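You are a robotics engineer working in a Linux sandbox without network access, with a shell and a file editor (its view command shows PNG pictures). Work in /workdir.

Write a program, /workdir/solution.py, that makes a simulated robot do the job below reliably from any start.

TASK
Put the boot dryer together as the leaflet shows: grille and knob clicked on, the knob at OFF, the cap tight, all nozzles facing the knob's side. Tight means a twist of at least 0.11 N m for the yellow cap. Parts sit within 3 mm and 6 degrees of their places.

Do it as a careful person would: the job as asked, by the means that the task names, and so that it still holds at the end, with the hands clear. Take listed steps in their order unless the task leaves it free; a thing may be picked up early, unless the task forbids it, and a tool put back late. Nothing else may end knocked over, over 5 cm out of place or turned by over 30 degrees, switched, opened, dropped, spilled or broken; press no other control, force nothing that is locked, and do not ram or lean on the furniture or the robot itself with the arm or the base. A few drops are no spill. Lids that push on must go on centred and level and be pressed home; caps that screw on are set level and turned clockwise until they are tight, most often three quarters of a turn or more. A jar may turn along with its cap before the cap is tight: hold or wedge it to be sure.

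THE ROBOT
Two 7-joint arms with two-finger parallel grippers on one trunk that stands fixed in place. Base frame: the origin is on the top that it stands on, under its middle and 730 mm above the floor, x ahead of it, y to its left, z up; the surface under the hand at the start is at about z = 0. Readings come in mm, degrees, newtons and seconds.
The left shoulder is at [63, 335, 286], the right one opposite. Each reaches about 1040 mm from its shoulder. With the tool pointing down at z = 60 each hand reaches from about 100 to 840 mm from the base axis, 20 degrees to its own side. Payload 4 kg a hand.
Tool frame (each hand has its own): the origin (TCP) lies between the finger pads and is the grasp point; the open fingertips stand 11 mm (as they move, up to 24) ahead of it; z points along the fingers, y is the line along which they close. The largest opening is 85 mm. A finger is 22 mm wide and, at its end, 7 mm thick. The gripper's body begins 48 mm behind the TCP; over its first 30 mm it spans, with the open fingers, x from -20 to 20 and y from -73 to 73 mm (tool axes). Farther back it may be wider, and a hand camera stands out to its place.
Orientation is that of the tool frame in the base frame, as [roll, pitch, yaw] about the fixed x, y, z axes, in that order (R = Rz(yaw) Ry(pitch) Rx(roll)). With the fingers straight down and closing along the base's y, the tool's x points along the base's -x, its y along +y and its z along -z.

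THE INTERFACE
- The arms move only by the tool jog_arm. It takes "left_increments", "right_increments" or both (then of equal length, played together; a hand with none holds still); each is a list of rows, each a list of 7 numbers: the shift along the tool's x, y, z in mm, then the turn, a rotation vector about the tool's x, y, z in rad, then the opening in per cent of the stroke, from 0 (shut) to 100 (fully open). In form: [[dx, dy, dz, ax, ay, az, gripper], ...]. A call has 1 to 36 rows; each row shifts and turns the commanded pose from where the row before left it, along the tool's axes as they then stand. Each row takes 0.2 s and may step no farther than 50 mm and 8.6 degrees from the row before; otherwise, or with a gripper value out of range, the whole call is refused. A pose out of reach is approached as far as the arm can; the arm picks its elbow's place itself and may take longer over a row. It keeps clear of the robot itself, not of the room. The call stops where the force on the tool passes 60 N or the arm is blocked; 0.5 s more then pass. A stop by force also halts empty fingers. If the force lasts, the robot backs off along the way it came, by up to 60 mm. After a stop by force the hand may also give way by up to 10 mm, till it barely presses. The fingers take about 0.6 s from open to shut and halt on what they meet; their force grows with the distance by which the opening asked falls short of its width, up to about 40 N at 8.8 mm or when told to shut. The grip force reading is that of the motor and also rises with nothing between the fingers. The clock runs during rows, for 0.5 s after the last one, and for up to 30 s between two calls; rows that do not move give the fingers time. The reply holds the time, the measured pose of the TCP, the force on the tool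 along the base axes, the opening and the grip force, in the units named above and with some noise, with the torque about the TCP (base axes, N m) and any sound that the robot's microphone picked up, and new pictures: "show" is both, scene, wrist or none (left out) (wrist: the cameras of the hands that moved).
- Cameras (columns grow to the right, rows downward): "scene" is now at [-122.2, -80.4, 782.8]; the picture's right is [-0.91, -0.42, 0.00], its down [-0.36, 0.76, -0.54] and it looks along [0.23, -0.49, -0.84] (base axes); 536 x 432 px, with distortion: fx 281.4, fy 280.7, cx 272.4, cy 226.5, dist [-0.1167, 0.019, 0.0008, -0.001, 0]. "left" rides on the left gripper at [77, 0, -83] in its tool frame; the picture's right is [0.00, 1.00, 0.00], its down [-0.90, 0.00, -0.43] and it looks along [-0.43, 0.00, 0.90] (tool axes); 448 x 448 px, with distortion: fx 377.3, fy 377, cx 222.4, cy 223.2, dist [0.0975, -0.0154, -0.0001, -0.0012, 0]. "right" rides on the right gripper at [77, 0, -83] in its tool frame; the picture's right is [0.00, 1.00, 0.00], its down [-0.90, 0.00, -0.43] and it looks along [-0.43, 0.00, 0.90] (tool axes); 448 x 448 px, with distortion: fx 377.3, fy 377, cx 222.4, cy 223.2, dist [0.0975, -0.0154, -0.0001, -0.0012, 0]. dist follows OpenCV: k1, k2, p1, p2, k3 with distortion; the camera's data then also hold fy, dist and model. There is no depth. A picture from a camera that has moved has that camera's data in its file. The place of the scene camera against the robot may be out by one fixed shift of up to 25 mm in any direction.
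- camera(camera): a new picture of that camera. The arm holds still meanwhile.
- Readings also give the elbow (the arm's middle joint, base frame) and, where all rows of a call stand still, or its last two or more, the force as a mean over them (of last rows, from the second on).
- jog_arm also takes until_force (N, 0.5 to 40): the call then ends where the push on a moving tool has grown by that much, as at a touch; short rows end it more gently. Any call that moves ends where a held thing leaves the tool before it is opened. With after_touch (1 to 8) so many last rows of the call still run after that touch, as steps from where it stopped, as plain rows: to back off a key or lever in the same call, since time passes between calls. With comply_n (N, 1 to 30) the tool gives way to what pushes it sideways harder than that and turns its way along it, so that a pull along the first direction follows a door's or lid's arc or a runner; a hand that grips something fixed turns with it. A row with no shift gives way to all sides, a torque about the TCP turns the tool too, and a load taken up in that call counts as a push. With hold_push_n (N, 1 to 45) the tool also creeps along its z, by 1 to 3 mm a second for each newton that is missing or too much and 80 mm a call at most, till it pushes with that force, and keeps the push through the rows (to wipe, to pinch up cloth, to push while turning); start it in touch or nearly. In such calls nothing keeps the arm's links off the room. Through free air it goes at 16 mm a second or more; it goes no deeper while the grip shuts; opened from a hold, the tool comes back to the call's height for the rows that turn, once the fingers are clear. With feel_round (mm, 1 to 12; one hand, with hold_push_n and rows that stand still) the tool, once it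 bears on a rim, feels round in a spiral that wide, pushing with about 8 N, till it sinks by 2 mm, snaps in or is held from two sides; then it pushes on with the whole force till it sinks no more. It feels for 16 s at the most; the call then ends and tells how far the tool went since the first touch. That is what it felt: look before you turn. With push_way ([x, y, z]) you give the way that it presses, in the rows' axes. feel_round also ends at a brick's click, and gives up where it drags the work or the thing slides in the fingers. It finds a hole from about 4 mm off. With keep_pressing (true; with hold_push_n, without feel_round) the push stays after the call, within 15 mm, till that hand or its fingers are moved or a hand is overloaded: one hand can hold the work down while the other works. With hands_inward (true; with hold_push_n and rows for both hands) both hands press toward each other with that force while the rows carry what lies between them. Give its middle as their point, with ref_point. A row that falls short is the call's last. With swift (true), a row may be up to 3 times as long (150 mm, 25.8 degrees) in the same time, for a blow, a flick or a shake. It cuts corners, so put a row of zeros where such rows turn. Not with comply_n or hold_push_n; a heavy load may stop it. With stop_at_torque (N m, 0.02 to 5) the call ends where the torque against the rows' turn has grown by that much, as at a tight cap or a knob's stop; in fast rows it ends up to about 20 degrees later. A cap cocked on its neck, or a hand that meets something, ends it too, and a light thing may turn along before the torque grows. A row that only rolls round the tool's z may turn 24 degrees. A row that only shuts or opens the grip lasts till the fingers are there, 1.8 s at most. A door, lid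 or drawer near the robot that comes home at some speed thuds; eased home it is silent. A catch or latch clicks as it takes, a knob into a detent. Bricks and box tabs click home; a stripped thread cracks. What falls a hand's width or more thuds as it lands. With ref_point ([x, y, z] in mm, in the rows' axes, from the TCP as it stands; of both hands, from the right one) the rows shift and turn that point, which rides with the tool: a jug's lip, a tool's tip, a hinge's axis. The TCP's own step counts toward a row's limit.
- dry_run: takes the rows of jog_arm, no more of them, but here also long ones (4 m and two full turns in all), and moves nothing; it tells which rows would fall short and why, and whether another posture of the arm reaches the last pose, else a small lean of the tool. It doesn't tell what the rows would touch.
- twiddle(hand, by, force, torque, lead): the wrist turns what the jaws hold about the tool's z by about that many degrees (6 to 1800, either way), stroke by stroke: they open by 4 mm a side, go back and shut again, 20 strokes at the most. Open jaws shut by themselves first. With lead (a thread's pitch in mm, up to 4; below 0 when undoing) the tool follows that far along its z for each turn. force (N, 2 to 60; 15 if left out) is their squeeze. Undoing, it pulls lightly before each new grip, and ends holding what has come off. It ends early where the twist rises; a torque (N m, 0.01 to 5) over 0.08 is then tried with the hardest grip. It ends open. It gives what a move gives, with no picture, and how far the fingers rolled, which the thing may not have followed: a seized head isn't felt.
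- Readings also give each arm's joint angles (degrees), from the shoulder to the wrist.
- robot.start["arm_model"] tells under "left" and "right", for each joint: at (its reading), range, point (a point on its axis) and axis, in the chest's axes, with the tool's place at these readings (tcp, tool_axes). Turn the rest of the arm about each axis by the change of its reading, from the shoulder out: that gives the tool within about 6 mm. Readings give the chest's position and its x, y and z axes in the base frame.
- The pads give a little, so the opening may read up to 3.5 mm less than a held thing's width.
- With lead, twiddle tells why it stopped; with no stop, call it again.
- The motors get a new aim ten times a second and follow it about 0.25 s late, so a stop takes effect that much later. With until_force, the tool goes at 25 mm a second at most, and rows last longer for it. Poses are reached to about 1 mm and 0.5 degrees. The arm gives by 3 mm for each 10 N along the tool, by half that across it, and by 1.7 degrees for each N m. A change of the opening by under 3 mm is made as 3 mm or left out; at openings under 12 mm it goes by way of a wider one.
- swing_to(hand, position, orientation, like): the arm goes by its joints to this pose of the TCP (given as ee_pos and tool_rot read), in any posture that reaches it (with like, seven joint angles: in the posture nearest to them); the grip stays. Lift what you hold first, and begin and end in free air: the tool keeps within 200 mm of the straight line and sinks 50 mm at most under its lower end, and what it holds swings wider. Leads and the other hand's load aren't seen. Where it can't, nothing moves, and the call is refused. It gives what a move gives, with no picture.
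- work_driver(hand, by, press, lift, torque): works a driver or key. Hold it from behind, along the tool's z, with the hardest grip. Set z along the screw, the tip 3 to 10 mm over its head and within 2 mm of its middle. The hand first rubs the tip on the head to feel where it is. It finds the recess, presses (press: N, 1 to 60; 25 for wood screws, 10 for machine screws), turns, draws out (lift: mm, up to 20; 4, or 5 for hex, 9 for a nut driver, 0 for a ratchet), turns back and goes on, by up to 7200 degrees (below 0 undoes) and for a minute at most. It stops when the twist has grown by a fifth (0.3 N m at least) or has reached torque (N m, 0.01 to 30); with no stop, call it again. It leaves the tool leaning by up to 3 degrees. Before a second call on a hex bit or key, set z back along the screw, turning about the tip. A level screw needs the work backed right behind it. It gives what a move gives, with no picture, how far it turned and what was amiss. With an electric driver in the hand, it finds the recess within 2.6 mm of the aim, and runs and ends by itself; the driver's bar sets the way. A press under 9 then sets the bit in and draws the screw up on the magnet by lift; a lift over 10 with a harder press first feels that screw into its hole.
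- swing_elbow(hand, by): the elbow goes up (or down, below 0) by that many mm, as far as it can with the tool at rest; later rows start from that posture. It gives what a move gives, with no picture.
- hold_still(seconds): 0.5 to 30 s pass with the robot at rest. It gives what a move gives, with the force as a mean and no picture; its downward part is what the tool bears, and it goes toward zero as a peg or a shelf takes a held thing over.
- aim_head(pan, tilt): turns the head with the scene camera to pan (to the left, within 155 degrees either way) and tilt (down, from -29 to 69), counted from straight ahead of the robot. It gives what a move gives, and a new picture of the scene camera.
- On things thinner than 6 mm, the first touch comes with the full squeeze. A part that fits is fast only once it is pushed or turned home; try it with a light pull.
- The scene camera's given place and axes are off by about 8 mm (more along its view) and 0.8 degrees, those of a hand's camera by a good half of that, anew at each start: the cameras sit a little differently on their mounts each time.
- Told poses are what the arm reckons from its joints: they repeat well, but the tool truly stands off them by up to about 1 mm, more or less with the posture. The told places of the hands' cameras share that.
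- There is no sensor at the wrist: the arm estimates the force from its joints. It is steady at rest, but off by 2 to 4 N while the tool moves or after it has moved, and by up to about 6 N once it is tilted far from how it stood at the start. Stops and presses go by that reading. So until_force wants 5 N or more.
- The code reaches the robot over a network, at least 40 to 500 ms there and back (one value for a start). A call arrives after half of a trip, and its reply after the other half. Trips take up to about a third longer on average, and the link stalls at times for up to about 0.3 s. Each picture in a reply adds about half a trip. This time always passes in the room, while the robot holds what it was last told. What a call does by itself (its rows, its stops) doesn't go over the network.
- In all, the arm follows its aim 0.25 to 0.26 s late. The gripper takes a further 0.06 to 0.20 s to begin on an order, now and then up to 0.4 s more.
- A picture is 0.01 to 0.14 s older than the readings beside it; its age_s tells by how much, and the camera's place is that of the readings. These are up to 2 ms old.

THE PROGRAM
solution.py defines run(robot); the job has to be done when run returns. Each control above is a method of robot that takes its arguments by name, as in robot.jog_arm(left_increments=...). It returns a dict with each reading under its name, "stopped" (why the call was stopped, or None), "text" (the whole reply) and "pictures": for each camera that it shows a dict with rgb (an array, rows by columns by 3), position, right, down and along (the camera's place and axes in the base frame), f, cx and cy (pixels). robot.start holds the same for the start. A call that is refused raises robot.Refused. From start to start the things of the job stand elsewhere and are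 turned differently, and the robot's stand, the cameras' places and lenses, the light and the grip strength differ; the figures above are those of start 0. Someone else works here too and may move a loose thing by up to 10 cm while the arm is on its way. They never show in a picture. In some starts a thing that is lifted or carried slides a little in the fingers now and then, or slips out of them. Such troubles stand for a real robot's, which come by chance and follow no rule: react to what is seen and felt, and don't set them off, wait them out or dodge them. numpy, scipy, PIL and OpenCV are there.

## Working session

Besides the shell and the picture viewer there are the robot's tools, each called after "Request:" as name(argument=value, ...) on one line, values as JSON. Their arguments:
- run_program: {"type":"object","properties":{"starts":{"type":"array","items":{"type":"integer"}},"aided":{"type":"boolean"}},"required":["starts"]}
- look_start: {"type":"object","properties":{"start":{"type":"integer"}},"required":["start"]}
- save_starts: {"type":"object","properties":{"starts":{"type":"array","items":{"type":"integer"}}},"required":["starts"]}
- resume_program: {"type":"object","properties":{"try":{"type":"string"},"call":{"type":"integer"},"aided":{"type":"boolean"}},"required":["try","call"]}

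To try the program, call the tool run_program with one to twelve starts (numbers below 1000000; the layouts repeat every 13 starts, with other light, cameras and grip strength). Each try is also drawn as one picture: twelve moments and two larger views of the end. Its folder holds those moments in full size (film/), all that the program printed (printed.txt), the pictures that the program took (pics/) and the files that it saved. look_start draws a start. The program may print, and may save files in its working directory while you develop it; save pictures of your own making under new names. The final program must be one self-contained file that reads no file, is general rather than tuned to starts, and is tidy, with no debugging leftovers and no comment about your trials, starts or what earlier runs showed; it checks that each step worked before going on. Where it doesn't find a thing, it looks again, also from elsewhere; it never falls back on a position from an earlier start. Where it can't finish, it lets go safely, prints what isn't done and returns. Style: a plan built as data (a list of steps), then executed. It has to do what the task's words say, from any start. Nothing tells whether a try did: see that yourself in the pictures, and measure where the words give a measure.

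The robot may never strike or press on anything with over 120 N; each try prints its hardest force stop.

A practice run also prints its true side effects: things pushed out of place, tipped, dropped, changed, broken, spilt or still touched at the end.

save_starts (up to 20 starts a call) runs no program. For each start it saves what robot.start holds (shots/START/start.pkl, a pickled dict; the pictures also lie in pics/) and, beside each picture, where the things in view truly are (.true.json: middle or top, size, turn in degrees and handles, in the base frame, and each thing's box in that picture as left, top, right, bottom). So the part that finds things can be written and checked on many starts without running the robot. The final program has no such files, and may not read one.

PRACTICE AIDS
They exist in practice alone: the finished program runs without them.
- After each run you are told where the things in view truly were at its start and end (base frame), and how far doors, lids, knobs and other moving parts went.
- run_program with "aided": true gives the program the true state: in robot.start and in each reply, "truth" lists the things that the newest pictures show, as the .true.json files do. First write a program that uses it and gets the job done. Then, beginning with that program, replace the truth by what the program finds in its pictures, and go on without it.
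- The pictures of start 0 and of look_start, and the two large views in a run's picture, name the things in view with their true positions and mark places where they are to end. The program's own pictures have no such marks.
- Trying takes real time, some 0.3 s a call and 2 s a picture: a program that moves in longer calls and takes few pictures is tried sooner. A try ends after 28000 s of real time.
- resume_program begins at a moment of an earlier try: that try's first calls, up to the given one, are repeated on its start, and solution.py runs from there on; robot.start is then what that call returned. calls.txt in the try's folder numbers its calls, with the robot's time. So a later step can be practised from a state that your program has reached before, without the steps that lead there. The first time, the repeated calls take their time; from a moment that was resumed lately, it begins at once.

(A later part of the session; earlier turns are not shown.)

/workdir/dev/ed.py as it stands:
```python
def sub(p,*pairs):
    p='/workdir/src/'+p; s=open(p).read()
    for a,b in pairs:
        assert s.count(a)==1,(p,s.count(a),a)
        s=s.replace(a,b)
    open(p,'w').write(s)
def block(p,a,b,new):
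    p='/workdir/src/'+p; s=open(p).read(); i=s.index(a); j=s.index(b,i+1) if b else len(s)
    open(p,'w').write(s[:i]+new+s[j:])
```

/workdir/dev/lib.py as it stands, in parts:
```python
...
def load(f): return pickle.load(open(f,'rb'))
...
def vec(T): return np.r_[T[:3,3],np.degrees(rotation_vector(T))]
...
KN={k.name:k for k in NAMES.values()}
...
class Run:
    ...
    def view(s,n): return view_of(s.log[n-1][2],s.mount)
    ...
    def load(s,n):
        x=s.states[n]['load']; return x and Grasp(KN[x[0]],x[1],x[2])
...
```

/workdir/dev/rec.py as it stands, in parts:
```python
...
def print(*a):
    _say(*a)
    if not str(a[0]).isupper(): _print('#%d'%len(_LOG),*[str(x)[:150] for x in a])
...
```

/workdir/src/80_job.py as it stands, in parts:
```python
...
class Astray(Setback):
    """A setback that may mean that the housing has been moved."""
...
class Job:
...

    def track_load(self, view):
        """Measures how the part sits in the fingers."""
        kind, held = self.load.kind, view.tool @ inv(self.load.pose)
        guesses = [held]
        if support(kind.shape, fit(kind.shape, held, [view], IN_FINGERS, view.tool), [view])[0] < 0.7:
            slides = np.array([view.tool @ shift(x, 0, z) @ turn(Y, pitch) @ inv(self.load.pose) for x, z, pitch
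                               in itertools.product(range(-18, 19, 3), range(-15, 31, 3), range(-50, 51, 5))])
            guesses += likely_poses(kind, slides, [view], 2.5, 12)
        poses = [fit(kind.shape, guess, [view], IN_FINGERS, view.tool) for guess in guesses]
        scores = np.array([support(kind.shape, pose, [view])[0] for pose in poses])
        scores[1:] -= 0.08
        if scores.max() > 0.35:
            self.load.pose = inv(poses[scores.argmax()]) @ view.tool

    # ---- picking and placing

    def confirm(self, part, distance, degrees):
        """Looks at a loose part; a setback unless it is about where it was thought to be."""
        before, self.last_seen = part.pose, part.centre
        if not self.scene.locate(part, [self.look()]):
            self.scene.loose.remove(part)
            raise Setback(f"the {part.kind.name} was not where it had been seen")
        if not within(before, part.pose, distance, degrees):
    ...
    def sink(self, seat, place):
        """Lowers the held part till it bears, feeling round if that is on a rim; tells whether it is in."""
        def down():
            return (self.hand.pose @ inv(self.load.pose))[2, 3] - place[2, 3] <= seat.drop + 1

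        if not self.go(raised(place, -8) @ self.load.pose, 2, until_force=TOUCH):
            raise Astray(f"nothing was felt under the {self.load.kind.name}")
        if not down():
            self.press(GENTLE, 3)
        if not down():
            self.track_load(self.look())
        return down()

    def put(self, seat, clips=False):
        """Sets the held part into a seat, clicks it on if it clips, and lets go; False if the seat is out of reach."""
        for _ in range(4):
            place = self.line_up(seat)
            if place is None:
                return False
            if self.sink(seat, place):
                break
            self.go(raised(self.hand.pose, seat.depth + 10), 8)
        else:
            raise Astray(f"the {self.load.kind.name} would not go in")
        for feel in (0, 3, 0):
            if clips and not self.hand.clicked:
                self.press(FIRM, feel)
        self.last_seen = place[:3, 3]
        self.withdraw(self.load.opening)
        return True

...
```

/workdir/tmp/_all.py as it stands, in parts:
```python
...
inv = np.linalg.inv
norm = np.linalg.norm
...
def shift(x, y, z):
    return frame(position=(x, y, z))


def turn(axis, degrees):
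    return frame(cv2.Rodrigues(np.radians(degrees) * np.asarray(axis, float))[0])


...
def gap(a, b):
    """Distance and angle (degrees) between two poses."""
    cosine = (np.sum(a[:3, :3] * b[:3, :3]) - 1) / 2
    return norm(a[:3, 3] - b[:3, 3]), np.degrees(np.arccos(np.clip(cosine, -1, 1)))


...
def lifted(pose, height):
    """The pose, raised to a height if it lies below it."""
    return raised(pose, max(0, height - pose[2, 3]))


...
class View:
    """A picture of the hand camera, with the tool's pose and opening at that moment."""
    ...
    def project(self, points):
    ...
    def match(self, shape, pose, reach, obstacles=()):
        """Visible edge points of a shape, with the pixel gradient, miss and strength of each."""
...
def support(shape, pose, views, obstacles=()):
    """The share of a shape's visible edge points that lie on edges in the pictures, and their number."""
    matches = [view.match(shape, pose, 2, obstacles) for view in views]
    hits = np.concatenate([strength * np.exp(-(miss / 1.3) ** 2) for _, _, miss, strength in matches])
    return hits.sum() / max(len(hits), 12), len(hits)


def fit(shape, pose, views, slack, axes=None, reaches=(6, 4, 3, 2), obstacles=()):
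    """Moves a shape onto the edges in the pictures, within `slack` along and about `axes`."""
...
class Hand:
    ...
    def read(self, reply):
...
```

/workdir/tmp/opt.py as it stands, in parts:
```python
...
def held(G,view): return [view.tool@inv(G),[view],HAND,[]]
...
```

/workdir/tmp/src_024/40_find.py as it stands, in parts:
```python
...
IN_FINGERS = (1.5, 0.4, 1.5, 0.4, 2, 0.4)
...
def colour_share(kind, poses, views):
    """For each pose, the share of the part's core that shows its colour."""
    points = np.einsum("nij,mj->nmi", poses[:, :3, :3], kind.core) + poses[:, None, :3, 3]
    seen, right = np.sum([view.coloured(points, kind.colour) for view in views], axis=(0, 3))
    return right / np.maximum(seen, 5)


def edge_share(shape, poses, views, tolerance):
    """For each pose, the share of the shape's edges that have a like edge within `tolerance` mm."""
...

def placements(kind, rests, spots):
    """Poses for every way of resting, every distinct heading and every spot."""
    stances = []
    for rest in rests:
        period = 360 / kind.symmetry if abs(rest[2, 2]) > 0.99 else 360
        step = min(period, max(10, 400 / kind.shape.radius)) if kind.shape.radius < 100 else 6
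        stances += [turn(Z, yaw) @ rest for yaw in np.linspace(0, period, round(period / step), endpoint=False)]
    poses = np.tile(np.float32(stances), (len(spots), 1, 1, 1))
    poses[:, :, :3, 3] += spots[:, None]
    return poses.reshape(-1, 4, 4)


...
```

```bash
cd /workdir && cat src/70_planner.py; for f in l0 l1 l2 l3 l4 l5; do echo "## $f"; cat tmp/$f.py; done
```

```text
# ---------------------------------------------------------------- planning

HOVER = 90
NEAR = 45
MOST_TILT = 68
PATH_MARGIN = 20


@dataclass(eq=False)
class Seat:
    """Where a part is put: its pose, how deep it goes in, and how far above it may be let go."""
    pose: np.ndarray
    depth: float = 0
    drop: float = 2
    on_housing: bool = False


def squared(tool, planned):
    """A tool pose in a part's frame, once the shut fingers have centred the part and turned it flat to them."""
    offset = inv(planned) @ tool
    return planned @ shift(offset[0, 3], 0, offset[2, 3]) @ turn(Y, np.degrees(rotation_vector(offset)[1]))


def clearance(points, obstacles, enough=40):
    """The least distance from the points to the table or an obstacle, up to `enough`."""
    least = min(enough, points[:, 2].min())
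    for shape, pose in obstacles:
        near = points[norm(points - apply(pose, shape.centre), axis=1) < shape.radius + max(least, 0)]
        if len(near):
            least = min(least, shape.distance(apply(inv(pose), near)).min())
    return least


class Planner:
    """Chooses grasps, viewpoints and paths that the arm can reach and that keep clear of things."""

    def __init__(self, arm, scene):
        self.arm, self.scene = arm, scene

    def strain(self, tool):
        """A cost for the arm's posture at a tool pose; infinite if it can't be reached."""
        angles = self.arm.posture(tool)
        room = -1 if angles is None else self.arm.room(angles)
        if room < 4:
            return np.inf
        return max(0, 16 - room) / 5 + (angles[6] / 130) ** 2 + (angles[4] / 120) ** 2

    def effort(self, grasp, seat, obstacles):
        """A cost for taking a part from, or leaving it at, a place; infinite if that can't be done."""
        tool = raised(seat.pose, seat.drop) @ grasp.pose
        shut, wide = gripper(round(grasp.width)).skin, gripper(grasp.opening).skin
        room = 5
        for skin, pose in ((shut, tool), (wide, tool), (wide, backed(tool, 20)), (wide, backed(tool, 55)),
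                           (shut, raised(tool, 25)), (shut, raised(tool, 55))):
            room = clearance(apply(pose, skin), obstacles, room)
            if room < 0.8:
                return np.inf
        strain = self.strain(seat.pose @ grasp.pose)
        if strain == np.inf or np.inf in (self.strain(backed(tool, HOVER)), self.strain(raised(tool, HOVER))):
            return np.inf
        return strain + (5 - room) / 3 + self.scene.crowding(apply(tool, wide))

    def turnings(self, grasp, seat):
        """The like-looking turns of a part at a seat that may be in reach, each with a cost for its tilt."""
        tools = seat.pose @ np.array(grasp.kind.alike) @ grasp.pose
        tilts = np.degrees(np.arccos(np.clip(-tools[:, 2, 2], -1, 1)))
        spans = norm(tools[:, :3, 3] - self.arm.hand * tools[:, :3, 2] - self.arm.shoulder, axis=1)
        usable = (tilts < MOST_TILT) & (spans > 250) & (spans < self.arm.upper + self.arm.fore)
        return [((tilts[index] / 30) ** 2, grasp.kind.alike[index]) for index in np.flatnonzero(usable)]

    def best_turning(self, grasp, seat, obstacles):
        """The least cost of a grasp at a seat, and the grasp as turned for it."""
        best = np.inf, None
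        for cost, spin in self.turnings(grasp, seat):
            turned = Grasp(grasp.kind, spin @ grasp.pose, grasp.width)
            if cost + self.strain(seat.pose @ turned.pose) < best[0]:
                cost += self.effort(turned, seat, obstacles)
                best = (cost, turned) if cost < best[0] else best
        return best

    def transfer(self, part, seats, without=None):
        """The best grasp to take a part to one of the seats, and that seat; None if there is none."""
        source = Seat(part.pose, drop=0)
        obstacles = self.scene.things(without or part) + self.scene.fixtures
        ranked = []
        for grasp in part.kind.grasps:
            at_source = [cost for cost, _ in self.turnings(grasp, source)]
            at_seats = at_source and [cost for seat in seats for cost, _ in self.turnings(grasp, seat)]
            if at_seats:
                ranked.append((grasp.cost + min(at_source), min(at_seats), grasp))
        best, choice = np.inf, None
        for first, second, grasp in sorted(ranked, key=lambda entry: entry[0] + entry[1]):
            if first + second > best - 0.3:
                break
            if not grasp.passes:
                continue
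            picking, turned = self.best_turning(grasp, source, obstacles)
            for seat in seats:
                if grasp.cost + picking + second < best - 0.3:
                    total = grasp.cost + picking + self.best_turning(grasp, seat, obstacles)[0]
                    if total < best:
                        best, choice = total, (turned, seat)
        return choice

    def free_spots(self, kind, without=None):
        """Spots on the kit's stretch of table with room all round, the roomiest first."""
        spots = grid(*self.scene.extent, 20)
        room = self.scene.clutter.query(spots[:, :2], distance_upper_bound=500)[0]
        for shape, pose in self.scene.things(without) + self.scene.fixtures:
            room = np.minimum(room, shape.distance(apply(inv(pose), spots + 10 * Z)))
        reach = norm(spots[:, :2] - self.arm.shoulder[:2], axis=1)
        merit = np.minimum(room, 90) - 0.1 * np.abs(reach - 400) - 0.1 * (spots[:, 0] - self.arm.shoulder[0])
        chosen = []
        for index in np.argsort(-merit):
            if room[index] > kind.shape.radius + 10 and all(norm(spots[index] - spot) > 100 for spot in chosen):
                chosen.append(spots[index])
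        return chosen[:3]

    def stands(self, kind, without=None):
        """Seats where a part can be set down upright, to be gripped anew."""
        if kind.spigot:
            holders = sorted(self.scene.vacant_holders(), key=lambda pose: abs(
                norm(pose[:2, 3] - self.arm.shoulder[:2]) - 420))
            return [Seat(pose @ spin, SPIGOT, 5) for pose in holders[:3] for spin in spins(4 // kind.symmetry)]
        return [Seat(shift(*spot) @ spin @ kind.shape.grounded(turn(Y, lean)))
                for spot in self.free_spots(kind, without)
                for spin in spins(1 if len(kind.alike) > 8 else 8) for lean in kind.leans]

    def beds(self, kind, without=None):
        """For each way in which a part can lie, the seats where it can be laid down, to be gripped anew."""
        spots = self.free_spots(kind, without)
        return [[Seat(shift(*spot) @ spin @ rest) for spot in spots for spin in spins(8)] for rest in kind.fallen]

    def detour(self, part, goal):
        """A grasp and a place on the way, for a part that can't go to its goal in one grip."""
        kind = part.kind
        stands = self.stands(kind, part)
        onward = stands if kind.pointer else [goal] + stands
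        for seats, targets in [(list(stands), [goal])] + [(beds, onward) for beds in self.beds(kind, part)]:
            for _ in range(3):
                choice = seats and self.transfer(part, seats)
                if not choice:
                    break
                if self.transfer(Part(kind, choice[1].pose), targets, part):
                    return choice
                seats.remove(choice[1])
        return None

    def viewpoints(self, point, count):
        """Tool poses that look at a point from well-spread sides."""
        obstacles = self.scene.things() + self.scene.fixtures
        options = []
        for yaw, tilt, distance in itertools.product(range(-140, 141, 35), (-20, -5, 10, 25), (270, 330, 400)):
            tool = pointing_down((0, 0, 0), yaw, tilt)
            eye = point - distance * tool[:3, :3] @ CAMERA_AXIS
            tool = shift(*(eye - apply(tool, CAMERA_PLACE))) @ tool
            cost = self.strain(tool) + max(0, tilt) / 15 + abs(distance - 300) / 70
            if cost < np.inf and tool[2, 3] > 150 and clearance(apply(tool, gripper(85).skin), obstacles) >= 40:
                options.append((cost, eye, tool))
        chosen = []
        while options and len(chosen) < count:
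            merits = [min([norm(eye - other[1]) + gap(tool, other[2])[1] for other in chosen] + [260]) / 40 - cost
                      for cost, eye, tool in options]
            chosen.append(options.pop(np.argmax(merits)))
        return sorted((tool for _, _, tool in chosen), key=lambda tool: np.arctan2(tool[1, 0], tool[0, 0]))

    def ceiling(self, tool):
        """How high the tool can rise straight up from a pose."""
        while tool[2, 3] < 450 and self.strain(raised(tool, 30)) < np.inf:
            tool = raised(tool, 20)
        return tool[2, 3]

    def route(self, hand, goal, load=None):
        """Rows from the hand's pose to the goal over the lowest clear height, and the posture they end in."""
        skin = gripper(round(hand.width)).skin
        if load:
            skin = np.vstack([skin, apply(inv(load.pose), load.kind.rough.skin)])
        obstacles = self.scene.things() + self.scene.fixtures
        step = (25, 6) if load else (40, 8)
        ends = [apply(pose, skin) for pose in (hand.pose, goal)]
        slim = min(2, *(clearance(points, obstacles) - 1 for points in ends))
        crowded = 2 + max(map(self.scene.crowding, ends))

        def keeps(poses, margin):
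            return all(clearance(points, obstacles, margin) >= margin and self.scene.crowding(points) < crowded
                       for points in (apply(pose, skin) for pose in poses))

        ceilings = [(pose, self.ceiling(pose)) for pose in (hand.pose, goal)]
        for height in np.arange(min(hand.pose[2, 3], goal[2, 3]), 450, 20):
            first, last = (lifted(pose, min(height, ceiling)) for pose, ceiling in ceilings)
            up, down = between(hand.pose, first, *step), between(last, goal, *step)
            rising, end = self.arm.follow(hand.angles, up), self.arm.posture(last)
            if rising is None or end is None or not keeps([first, last], PATH_MARGIN):
                continue
            across = [first]
            for share in np.linspace(0, 1, 41)[1:-1]:
                pose = self.arm.forward(rising[-1] + share * (end - rising[-1]))[0]
                pose[2, 3] = first[2, 3] + share * (last[2, 3] - first[2, 3])
                across.append(lifted(pose, np.interp(share, (0, 0.4, 0.6, 1), (first[2, 3], height, height, last[2, 3]))))
            across = respaced(across + [last], *step)
            if keeps(across, PATH_MARGIN) and keeps(up + down, slim):
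                trail = self.arm.follow(rising[-1], across + down)
                if trail:
                    return up + across + down, trail[-1]
        return None, None

## l0
exec(open('/workdir/dev/lib.py').read())
D=[]
for d in sorted(glob.glob('/workdir/runs/0[12][023458]_start*')):
    if not os.path.exists(d+'/states.pkl'): continue
    nm=os.path.basename(d); R=Run(nm); fresh=False
    for l in open(d+'/notes.txt'):
        if '> pick' in l: fresh=True; cnt=0
        if '   load ' in l:
            n=int(l.split()[0][1:]); cnt+=1
            if cnt>2: continue
            r=R.log[n-1][2]; x=R.states[n]
            D.append(dict(run=nm,call=n,first=cnt==1,pic=r['pictures']['right'],tool=tool_of(r),width=r['right_gripper_width'],mount=R.mount,load=x['load'],note=l.strip()))
    del R
print(len(D))
for a in (0,1): pickle.dump(D[a::2] if 0 else [x for i,x in enumerate(D) if (i//2)%2==a],open('/workdir/tmp/hand%d.pkl'%a,'wb'))
import re
for x in D:
    v=np.array(eval(x['note'][x['note'].index('['):]))
    if norm(v[:3])>5 or norm(v[3:])>7: print(x['run'],x['note'])
## l1
exec(open('/workdir/dev/lib.py').read())
want=[('020_start29',400),('020_start35',421),('020_start36',414),('023_start11',39),('025_start3',44),('018_start1',387)]
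ims={}
for a in (0,1):
    for x in load('/workdir/tmp/hand%d.pkl'%a):
        if (x['run'],x['call']) in want:
            v=View(x['pic'],x['tool'],x['width'],x['mount']); K=KN[x['load'][0]]; held=v.tool@inv(x['load'][1])
            p=fit(K.shape,held,[v],IN_FINGERS,v.tool); d=np.array(eval(x['note'][x['note'].index('['):])); q=held@nudge(d)
            print(x['run'],np.round(support(K.shape,p,[v]),2),np.round(support(K.shape,q,[v]),2),vec(inv(v.tool)@p@inv(held)@v.tool))
            ims[x['run']]=[cv2.resize(draw(v,[(K.shape,t)],2)[150:800,150:750],(315,341),interpolation=cv2.INTER_AREA) for t in (p,q)]
sheet([ims[w[0]][j] for j in (0,1) for w in want],6)
## l2
exec(open('/workdir/dev/lib.py').read())
a=int(sys.argv[1]); rng=np.random.default_rng(a); out=[]
def cands(K,v,gp):
    held=v.tool@inv(gp)
    slides=np.array([[v.tool@shift(x,0,z)@turn(Y,p)@inv(gp) for x,z in itertools.product(range(-15,16,3),range(-12,25,3))] for p in range(-45,46,5)])
    F=slides.reshape(-1,4,4); sc=(np.sqrt(colour_share(K,F,[v]))*edge_share(K.shape,F,[v],2.0)).reshape(len(slides),-1)
    G=[held]+[row[b] for row,b in zip(slides,sc.argmax(1))]; C=[]
    for g in G:
        p=fit(K.shape,g,[v],IN_FINGERS,v.tool,(9,6,4,3)); pts,_,miss,st=v.match(K.shape,p,4)
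        C.append(dict(pose=p,px=v.project(pts) if len(pts) else np.zeros((0,2)),miss=miss,st=st,share=support(K.shape,p,[v])[0],col=colour_share(K,p[None],[v])[0]))
    return held,C
for x in load('/workdir/tmp/hand%d.pkl'%a):
    if not x['first'] and rng.random()<.7: continue
    v=View(x['pic'],x['tool'],x['width'],x['mount']); K=KN[x['load'][0]]; gp=x['load'][1]
    s=shift(rng.uniform(-8,8),0,rng.uniform(-14,4))@turn(Y,rng.uniform(-28,28)*(rng.random()<.6))
    out.append(dict(run=x['run'],call=x['call'],kind=K.name,tool=v.tool,plain=cands(K,v,gp),slid=cands(K,v,gp@inv(s))))
pickle.dump(out,open('/workdir/tmp/cand%d.pkl'%a,'wb')); print(len(out))
## l3
exec(open('/workdir/dev/lib.py').read())
import collections
D=load('/workdir/tmp/cand0.pkl')+load('/workdir/tmp/cand1.pkl')
REAL={('018_start1',226),('018_start1',281),('018_start1',387),('020_start27',67),('022_start1',201),('023_start8',183),('024_start8',166),('024_start8',535),('020_start29',400)}
SKIP={('020_start29',404),('020_start35',426),('025_start3',51),('023_start11',43)}
def ev(c,lam,sig,rad):
    if not len(c['px']): return 0
    h=c['st']*np.exp(-(c['miss']/sig)**2); crowd=(norm(c['px'][:,None]-c['px'],axis=2)<rad).sum(1)
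    return ((h-lam)/crowd).sum()
def same(K,p,q):
    if K.symmetry==ROUND: return norm(p[:3,3]-q[:3,3])<3 and angle(p[:3,2],q[:3,2])<6
    return within(p,q,3,4)
def test(name,choose,verbose=False):
    fj=[];rec=collections.Counter();tot=collections.Counter();orc=0
    for x in D:
        key=(x['run'],x['call']); K=KN[x['kind']]
        if key in SKIP or '022_start3'==x['run'] and x['kind']=='knob': continue
        C=x['plain'][1]; r=C[choose(C)]['pose']
        if key in REAL:
            if verbose: print('  real',key,x['kind'],vec(inv(x['tool'])@r@inv(x['plain'][0])@x['tool']))
            continue
        ref=C[0]['pose']
        if not same(K,r,ref): fj.append((x['kind'],key[0],key[1],np.round(gap(r,ref)).tolist()))
        S=x['slid'][1]; tot[K.name]+=1; rec[K.name]+=same(K,S[choose(S)]['pose'],ref); orc+=any(same(K,c['pose'],ref) for c in S)
    print(name,'false',len(fj),'recovered %.3f'%(sum(rec.values())/sum(tot.values())),'oracle %.3f'%(orc/sum(tot.values())))
    if verbose: print(fj,{k:(rec[k],tot[k]) for k in tot})
def old(C):
    s=np.array([c['share'] for c in C]); 
    if s[0]>=.7: return 0
    s[1:]-=.08; return s.argmax()
def new(lam,sig,rad,mul,add,skip=.7):
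    def f(C):
        if C[0]['share']>=skip: return 0
        s=np.array([ev(c,lam,sig,rad) for c in C]); s[0]=max(s[0],s[0]*mul)+add; return s.argmax()
    return f
if __name__=='__main__':
  test('old',old,True)
  for lam,sig,rad,mul,add in itertools.product((.2,.35,.5),(1.5,2.5),(8,14),(1,1.2),(1.5,)): test(str((lam,sig,rad,mul,add)),new(lam,sig,rad,mul,add))
## l4
src=open('/workdir/tmp/l3.py').read().replace("if __name__=='__main__':","if 0:"); exec(src)
print('stay share of real slides',[(x['kind'],round(x['plain'][1][0]['share'],2)) for x in D if (x['run'],x['call']) in REAL])
for k in KN:
    s=[x['plain'][1][0]['share'] for x in D if x['kind']==k and (x['run'],x['call']) not in REAL|SKIP]
    if s: print(k,np.percentile(s,[0,2,10,50]))
def rule(trig,lam,pen,add,rad=8,sig=1.5):
    def f(C):
        if C[0]['share']>=trig: return 0
        s=np.array([ev(c,lam,sig,rad)-pen*(gap(c['pose'],C[0]['pose'])[1]) for c in C]); s[0]+=add; return s.argmax()
    return f
def rule2(trig,pen,add,k):
    def f(C):
        if C[0]['share']>=trig: return 0
        s=np.array([c['share']*min(1,len(c['px'])/len(C[0]['px']))**k-pen*(gap(c['pose'],C[0]['pose'])[1]) for c in C]); s[0]+=add; return s.argmax()
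    return f
for t,pen,add in itertools.product((.55,.62,.7),(0,.1,.2),(3,6)): test('ev'+str((t,pen,add)),rule(t,.5,pen,add))
for t,pen,add,k in itertools.product((.62,.7),(.003,),(.15,.22),(0,.5)): test('sh'+str((t,pen,add,k)),rule2(t,pen,add,k))
## l5
src=open('/workdir/tmp/l4.py').read().split("for t,pen,add in")[0]; exec(src.replace("print(","(lambda *a:0)("))
for t,pen,add in ((.7,.1,3),(.7,.2,3),(.7,.2,2),(.7,.3,2),(.75,.2,3),(.8,.2,3),(1,.2,3)): test('ev'+str((t,pen,add)),rule(t,.5,pen,add),(t,pen,add)==(.7,.2,3))
```

```bash
cd /workdir && cp -r src tmp/src_025 && cat > tmp/e.py <<'EOF'
exec(open('/workdir/dev/ed.py').read())
sub('40_find.py', ('''def placements(kind, rests, spots):''', '''def outline_merit(shape, pose, view):
    """How much more of a shape's outline lies on edges in a picture than off them; crowded points count less."""
    points, _, miss, strength = view.match(shape, pose, 4)
    pixels = view.project(points)
    crowd = np.sum(norm(pixels[:, None] - pixels, axis=2) < 8, axis=1)
    return np.sum((strength * np.exp(-(miss / 1.5) ** 2) - 0.5) / crowd)


def held_pose(kind, expected, view):
    """The pose in which a part shows between the fingers, where it may have slid or swivelled."""
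    def fitted(guess):
        return fit(kind.shape, guess, [view], IN_FINGERS, view.tool, (9, 6, 4, 3))

    poses = [fitted(expected)]
    if support(kind.shape, poses[0], [view])[0] < 0.7:
        slides = np.array([shift(x, 0, z) for x in range(-15, 16, 3) for z in range(-12, 25, 3)])
        for pitch in range(-45, 46, 5):
            guesses = view.tool @ slides @ turn(Y, pitch) @ inv(view.tool) @ expected
            scores = np.sqrt(colour_share(kind, guesses, [view])) * edge_share(kind.shape, guesses, [view], 2)
            poses.append(fitted(guesses[scores.argmax()]))
    best = max(poses, key=lambda pose: outline_merit(kind.shape, pose, view) + (
        3 if pose is poses[0] else -gap(pose, poses[0])[1] / 10))
    return best if support(kind.shape, best, [view])[0] > 0.35 else expected


def placements(kind, rests, spots):'''))
block('80_job.py','    def track_load(self, view):','    # ---- picking and placing','''    def track_load(self, view):
        """Measures how the part sits in the fingers."""
        self.load.pose = inv(held_pose(self.load.kind, view.tool @ inv(self.load.pose), view)) @ view.tool

''')
sub('80_job.py',
('''            raise Astray(f"nothing was felt under the {self.load.kind.name}")
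''','''            return False
'''),
('''        """Sets the held part into a seat, clicks it on if it clips, and lets go; False if the seat is out of reach."""
        for _ in range(4):''','''        """Sets the held part into a seat, clicks it on if it clips, and lets go; False if it is still held."""
        for _ in range(3):'''),
('''            raise Astray(f"the {self.load.kind.name} would not go in")
''','''            print(f"The {self.load.kind.name} would not go in.")
            return False
'''))
sub('70_planner.py',('''                across.append(lifted(pose, np.interp(share, (0, 0.4, 0.6, 1), (first[2, 3], height, height, last[2, 3]))))
''','''                floor = np.interp(share, (0, 0.4, 0.6, 1), (first[2, 3], height, height, last[2, 3]))
                across.append(lifted(pose, floor))
'''))
EOF
python3 tmp/e.py && dev/build.sh && cat dev/rec.py dev/inj.py dev/lib.py dev/par.sh; awk 'length>120{print FILENAME": "FNR}' src/*.py
```

```text
1872 solution.py


# ---- development wrapper (not part of the final program)
_plain_run = run
_LOG = []
_NOTES = []
class _Rec:
    def __init__(s, robot):
        s._r=robot; s.start=robot.start; s.Refused=robot.Refused; s.log=_LOG
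    def __getattr__(s, name):
        f=getattr(s._r,name)
        def g(**kw):
            try: r=f(**kw)
            except s.Refused as e:
                _keep((name,kw,str(e))); _say('REFUSED',name,e); raise
            _keep((name,kw,r))
            if r.get('stopped') or r.get('heard'):
                _say(name,'z %.1f'%r['right_ee_pos'][2],str(r.get('stopped'))[:110].replace('stopped in ','').replace(' (right hand)','').split(';')[0],r.get('heard') or '')
            return r
        return g
import pickle
def _keep(e):
    with open('log.pkl','ab') as f: pickle.dump(e,f)
    _LOG.append((e[0],None,{'time':e[2].get('time',0)} if isinstance(e[2],dict) else None))
def _say(*a):
    t=next((r.get('time',0) for n,k,r in reversed(_LOG) if isinstance(r,dict)),0)
    with open('notes.txt','a') as f: f.write('#%d t=%.0f '%(len(_LOG),t)+' '.join(map(str,a))+'\n')
_print=print
def print(*a):
    _say(*a)
    if not str(a[0]).isupper(): _print('#%d'%len(_LOG),*[str(x)[:150] for x in a])
def _v(T): return None if T is None else np.round(np.r_[T[:3,3],np.degrees(rotation_vector(T))],1).tolist()
_STATES=[]
def _wrap(cls,name,show=None):
    f=getattr(cls,name)
    def g(self,*a,**k):
        if show is None:
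            _say('>',name,*[getattr(x,'title',None) or getattr(getattr(x,'kind',x),'name','') for x in a]); return f(self,*a,**k)
        return show(self,f,a,k)
    setattr(cls,name,g)
for _n in('carry_out','pick','put','set_aside','search','unwind','look_around','survey','grip_in_place'): _wrap(Job,_n)
def _tl(self,f,a,k):
    old=self.load.pose; kind=self.load.kind; b0=support(kind.shape,a[0].tool@inv(old),[a[0]])[0]; r=f(self,*a,**k)
    T=a[0].tool@inv(self.load.pose); _say('   load',kind.name,'%.2f->%.2f'%(b0,support(kind.shape,T,[a[0]])[0]),_v(old@inv(self.load.pose))); return r
def _th(self,f,a,k):
    r=f(self,*a,**k); _say('   housing',_v(inv(a[1])@r@a[1])); return r
def _ts(self,f,a,k):
    r=f(self,*a,**k)
    if r is not a[1]: _say('   support',_v(inv(a[1])@r))
    return r
def _lo(self,f,a,k):
    old=a[0].pose; r=f(self,*a,**k); p=a[0]
    _say('   locate',r,'%.2f'%self.judge(p.kind,p.pose,a[1],ON_SURFACE,p)[0],_v(p.pose),'d',np.round(gap(old,p.pose),1)); return r
def _lk(self,f,a,k):
    r=f(self,*a,**k); sc=self.scene
    _STATES.append(dict(call=len(_LOG),mount=self.hand.mount,housing=sc.housing,loose=[(p.kind.name,p.pose) for p in sc.loose],fitted=[(p.kind.name,p.pose) for p in sc.fitted],
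        holders=list(sc.holders),clutter=sc.clutter.data,extent=sc.extent,load=self.load and (self.load.kind.name,self.load.pose,self.load.width))); return r
def _ad(self,f,a,k):
    r=f(self,*a,**k); p=a[0]; _say('   found',p.kind.name,_v(p.pose),'%.2f'%self.judge(p.kind,p.pose,a[1],ON_SURFACE,p)[0]); return r
def _in(self,f,a,k):
    r=f(self,*a,**k); pl=self.housing@a[0].pose
    _say('SEATED',a[0].kind.name,*((None,) if r is None else (1.0,np.round(apply(inv(pl),r[:3,3]),1),round(gap(r,pl)[1],1)))); return r
_wrap(Scene,'inspect',_in)
_wrap(Job,'track_load',_tl); _wrap(Job,'track_housing',_th); _wrap(Job,'track_support',_ts); _wrap(Scene,'locate',_lo); _wrap(Job,'look',_lk); _wrap(Scene,'add',_ad)
def run(robot):
    import time,resource
    rec=_Rec(robot); t=time.process_time()
    try: _plain_run(rec)
    finally:
        pickle.dump((robot.start,None),open('rec.pkl','wb')); pickle.dump(_STATES,open('states.pkl','wb'))
        _print('cpu %.0f'%(time.process_time()-t),'MB',resource.getrusage(0).ru_maxrss//1024)

# ---- practice only: opens the fingers in mid-carry, or falsifies remembered places, to exercise the recovery code
import random as _random
_INJ=dict(armed=False,job=None,rng=None)
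_pick=Job.pick
def _ipick(self,part,grasp):
    first=part.standing and not getattr(self,'_done_%d'%len(self.scene.fitted),False)
    _pick(self,part,grasp)
    if first and _INJ['rng'].random()<DROP.get(part.kind.name,0):
        setattr(self,'_done_%d'%len(self.scene.fitted),True); _INJ['armed']=True
Job.pick=_ipick
_jog=Hand.jog
def _ijog(self,poses,**o):
    if _INJ['armed'] and not o and len(poses)>=6:
        _INJ['armed']=False; k=_INJ['rng'].randrange(1,len(poses)-2)
        r=_jog(self,poses[:k])
        if r: return r
        self.opening=min(85,self.width+8); _jog(self,[self.pose]*2+poses[k:k+1]); self.grip(0)
        print('test drop at',np.round(self.pose[:3,3]))
        return 'the held thing left the tool'
    return _jog(self,poses,**o)
Hand.jog=_ijog
_carry=Job.carry_out
def _icarry(self,step):
    if _INJ['rng'] is None: _INJ['rng']=_random.Random(str(self.robot.start['pictures']['right']['rgb'][::50,::50].sum())+SEED)
    g=_INJ['rng']; sc=self.scene
    if step.kind and step.action is Job.insert and g.random()<MOVE:
        a=g.uniform(0,6.28); d=g.uniform(30,100)
        def about(p): return shift(d*np.cos(a),d*np.sin(a),0)@shift(*p)@turn(Z,yaw)@shift(*-p)
        yaw=g.uniform(-15,15)
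        if g.random()<RARE.get("housing",.35):
            sc.housing=about(sc.housing[:3,3])@sc.housing; print('test: housing belief off by %.0f'%d)
        else:
            group=(DUCT,) if step.kind is DUCT else (SHOE,BOOT) if step.kind.spigot else (step.kind,)
            P=[p for p in sc.loose if p.kind in group]; M=about(np.mean([p.pose[:3,3] for p in P],0))
            sc.holders=[M@h if min(gap(h,p.pose)[0] for p in P)<30 else h for h in sc.holders]
            for p in P: p.pose=M@p.pose
            print('test:',step.kind.name,'belief off by %.0f'%d)
    return _carry(self,step)
Job.carry_out=_icarry
# forced rare branches
_carry2=Job.carry_out
_seat_for=Job.seat_for
def _iseat(self,step):
    s=_seat_for(self,step)
    if step.kind is KNOB and step.action is Job.insert and _INJ.get('koff'): s.pose=s.pose@turn(Z,_INJ['koff'])
    return s
Job.seat_for=_iseat
_call=Hand.call
def _icall(self,control,**k):
    global CAP_TURN
    if control=='twiddle' and k['by']<0: CAP_TURN=660
    return _call(self,control,**k)
Hand.call=_icall
def _icarry2(self,step):
    global CAP_TURN
    if _INJ['rng'] is None: _INJ['rng']=_random.Random(str(self.robot.start['pictures']['right']['rgb'][::50,::50].sum())+SEED)
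    g=_INJ['rng']
    if step.kind is KNOB and step.action is Job.insert and g.random()<RARE.get('knob',0):
        _INJ['koff']=g.choice([-1,1])*g.uniform(8,50); print('test: knob set off by %.0f'%_INJ['koff'])
    if step.clips and g.random()<RARE.get('click',0):
        import dataclasses; step=dataclasses.replace(step,clips=False); print('test: %s not pressed in the grip'%step.kind.name)
    if step.action is Job.insert and not step.clips and g.random()<RARE.get('unseated',0): _INJ['unseated']=2; print('test: taken for not seated')
    if step.action is Job.tighten and g.random()<RARE.get('askew',0):
        CAP_TURN=1100; print('test: cap taken for askew')
    return _carry2(self,step)
Job.carry_out=_icarry2

_inpl=Scene.in_place
def _iinpl(self,part,pose):
    if _INJ.get('unseated'): _INJ['unseated']-=1; return False
    return _inpl(self,part,pose)
Scene.in_place=_iinpl
import glob,pickle,sys,os
_src=''.join(open(f).read() for f in sorted(glob.glob('/workdir/src/*.py')))
open('/workdir/tmp/_all.py','w').write(_src)
exec(compile(_src,'/workdir/tmp/_all.py','exec'))
np.set_printoptions(precision=2,suppress=True,linewidth=200)
def load(f): return pickle.load(open(f,'rb'))
def tool_of(r,h='right'): return frame(Rotation.from_euler('xyz',r[h+'_tool_rot'],degrees=True).as_matrix(),r[h+'_ee_pos'])
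def view_of(r,mount=np.eye(4)): return View(r['pictures']['right'],tool_of(r),r['right_gripper_width'],mount)
def vec(T): return np.r_[T[:3,3],np.degrees(rotation_vector(T))]
def save(f,im): cv2.imwrite(f,np.ascontiguousarray(im[...,::-1]))
def draw(v,items,sc=1,obst=()):
    im=cv2.resize(v.rgb,None,fx=sc,fy=sc,interpolation=cv2.INTER_CUBIC)
    for shape,pose in items:
        pts,_,miss,st=v.match(shape,pose,2,obst)
        for p,m,s in zip(v.project(pts) if len(pts) else [],miss,st):
            q=(p+.5)*sc-.5; cv2.circle(im,(int(round(q[0])),int(round(q[1]))),1,(0,255,0) if abs(m)<1 and s>.5 else (255,0,0),-1)
    return im
def sheet(ims,cols,f='/workdir/tmp/m.png'):
    ims=list(ims)+[np.zeros_like(ims[0])]*(-len(ims)%cols)
    save(f,np.vstack([np.hstack(ims[i:i+cols]) for i in range(0,len(ims),cols)]))
NAMES={'fan housing':HOUSING,'white filter':FILTER,'blue grille':GRILLE,'green scent capsule':CAPSULE,'yellow cap':CAP,'timer knob':KNOB,'air duct':DUCT,'blue shoe nozzle':SHOE,'orange boot nozzle':BOOT}
def tthings(r):
    t=r.get('truth') or []; return t['things'] if isinstance(t,dict) else t
def tpose(t):
    k=NAMES[t['name']]; c=t['centre']
    return shift(c[0],c[1],t['foot_top_z'][0])@turn(Z,t['yaw']-90)@shift(-22.3*(k is BOOT),0,0)
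def surveys():
    for f in sorted(glob.glob('/workdir/runs/01[23]_start*/rec.pkl'),key=lambda f:int(f.split('start')[1].split('/')[0])):
        st,log=load(f); P=[r for n,k,r in log if isinstance(r,dict) and r.get('pictures')]
        seen={(t['name'],*t['centre']):(NAMES[t['name']],tpose(t)) for r in P for t in tthings(r) if t['name'] in NAMES}
        yield int(f.split('start')[1].split('/')[0]),st,[view_of(r) for r in P],list(seen.values())
KN={k.name:k for k in NAMES.values()}
def stream(f):
    out=[]; f=open(f,'rb')
    while f.peek(1): out.append(pickle.load(f))
    return out
class Run:
    def __init__(s,d):
        d=glob.glob('/workdir/runs/'+d)[-1]; s.dir=d
        s.start,s.log=load(d+'/rec.pkl'); s.log=s.log or stream(d+'/log.pkl'); s.states={x['call']:x for x in load(d+'/states.pkl')}; s.arm=Arm(s.start,'right'); s.looks=sorted(s.states)
        s.mount=s.states[s.looks[-1]]['mount']
    def view(s,n): return view_of(s.log[n-1][2],s.mount)
    def scene(s,n):
        x=s.states[max(c for c in s.looks if c<=n)]; sc=Scene(s.arm); sc.housing=x['housing']; sc.loose=[Part(KN[k],p) for k,p in x['loose']]; sc.fitted=[Part(KN[k],p) for k,p in x['fitted']]
        sc.holders=x['holders']; sc.clutter=cKDTree(x['clutter']); sc.extent=x['extent']; return sc
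    def load(s,n):
        x=s.states[n]['load']; return x and Grasp(KN[x[0]],x[1],x[2])
    def show(s,calls,cols=4,sc=1,over=True):
        ims=[]
        for n in calls:
            v=s.view(n); S=s.scene(n); L=s.load(n); items=[]
            if over and S.housing is not None:
                items=[(HOUSING.shape,S.housing)]+[(p.kind.shape,p.pose) for p in S.loose]+[(p.kind.shape,S.housing@p.pose) for p in S.fitted]
                if L: items.append((L.kind.shape,v.tool@inv(L.pose)))
            im=draw(v,items,sc).copy(); cv2.putText(im,'#%d'%n,(5,20),0,.7,(255,0,255),2); ims.append(im)
        sheet(ims,min(cols,len(ims)))
    def hand(s,n):
        class H: pass
        r=s.log[n-1][2]; h=H(); h.pose=tool_of(r); h.angles=np.array(r['right_joint angles'],float); h.width=r['right_gripper_width']; return h
#!/bin/bash
# runs a script twice (arg 0 / 1) in parallel
export OMP_NUM_THREADS=1 OPENBLAS_NUM_THREADS=1
python3 $1 0 $2 > /workdir/tmp/o0.txt 2>&1 & sleep 0.7; python3 $1 1 $2 > /workdir/tmp/o1.txt 2>&1; wait; cat /workdir/tmp/o0.txt /workdir/tmp/o1.txt
```

```bash
cd /workdir && cat > tmp/l6.py <<'EOF'
exec(open('/workdir/dev/lib.py').read())
import time
a=int(sys.argv[1]); n=0; t=0; tm=0
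for x in load('/workdir/tmp/hand%d.pkl'%a):
    v=View(x['pic'],x['tool'],x['width'],x['mount']); K=KN[x['load'][0]]; gp=x['load'][1]
    t0=time.process_time(); e=v.tool@inv(gp); p=held_pose(K,e,v); dt=time.process_time()-t0; t+=dt; tm=max(tm,dt); n+=1
    d=vec(inv(v.tool)@p@inv(e)@v.tool)
    if norm(d[:3])>4 or norm(d[3:])>6: print(x['run'],x['call'],K.name,d,'%.2f'%support(K.shape,p,[v])[0])
print(n,t,tm)
EOF
dev/par.sh tmp/l6.py
```

```text
020_start29 400 boot nozzle [ 1.28  0.5   5.48  0.25 -1.13  0.17] 0.71
020_start29 404 boot nozzle [-16.44  -0.31   2.66  -0.32   7.69  -0.06] 0.66
020_start35 426 boot nozzle [-2.9   0.61 15.35 -0.98 25.12 -0.57] 0.64
023_start8 183 knob [-0.54  0.04  4.88  0.02  0.43  0.  ] 0.67
024_start12 410 duct [-5.18  0.05  3.49 -0.22  2.91 -0.18] 0.70
024_start8 535 boot nozzle [-1.44  0.58  6.01  0.01 -0.64  0.09] 0.81
375 15.222007131000005 0.7030601689999996
018_start1 226 duct [-2.27  0.16 11.12 -0.28  1.61 -0.36] 0.72
018_start1 281 shoe nozzle [ 1.86 -0.05  4.15 -0.02 -0.11 -0.09] 0.86
018_start1 387 boot nozzle [ 3.03 -0.08 10.46 -0.02 -2.11 -0.01] 0.66
020_start27 67 grille [-0.45  0.05  6.92  0.11 -0.51 -0.48] 0.78
023_start8 41 filter [ 1.61 -0.32  4.72  0.11 -1.16 -0.16] 0.73
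025_start1 234 duct [1.59 0.73 4.16 0.03 0.86 0.01] 0.86
374 18.822743377000013 0.7656310739999999
```

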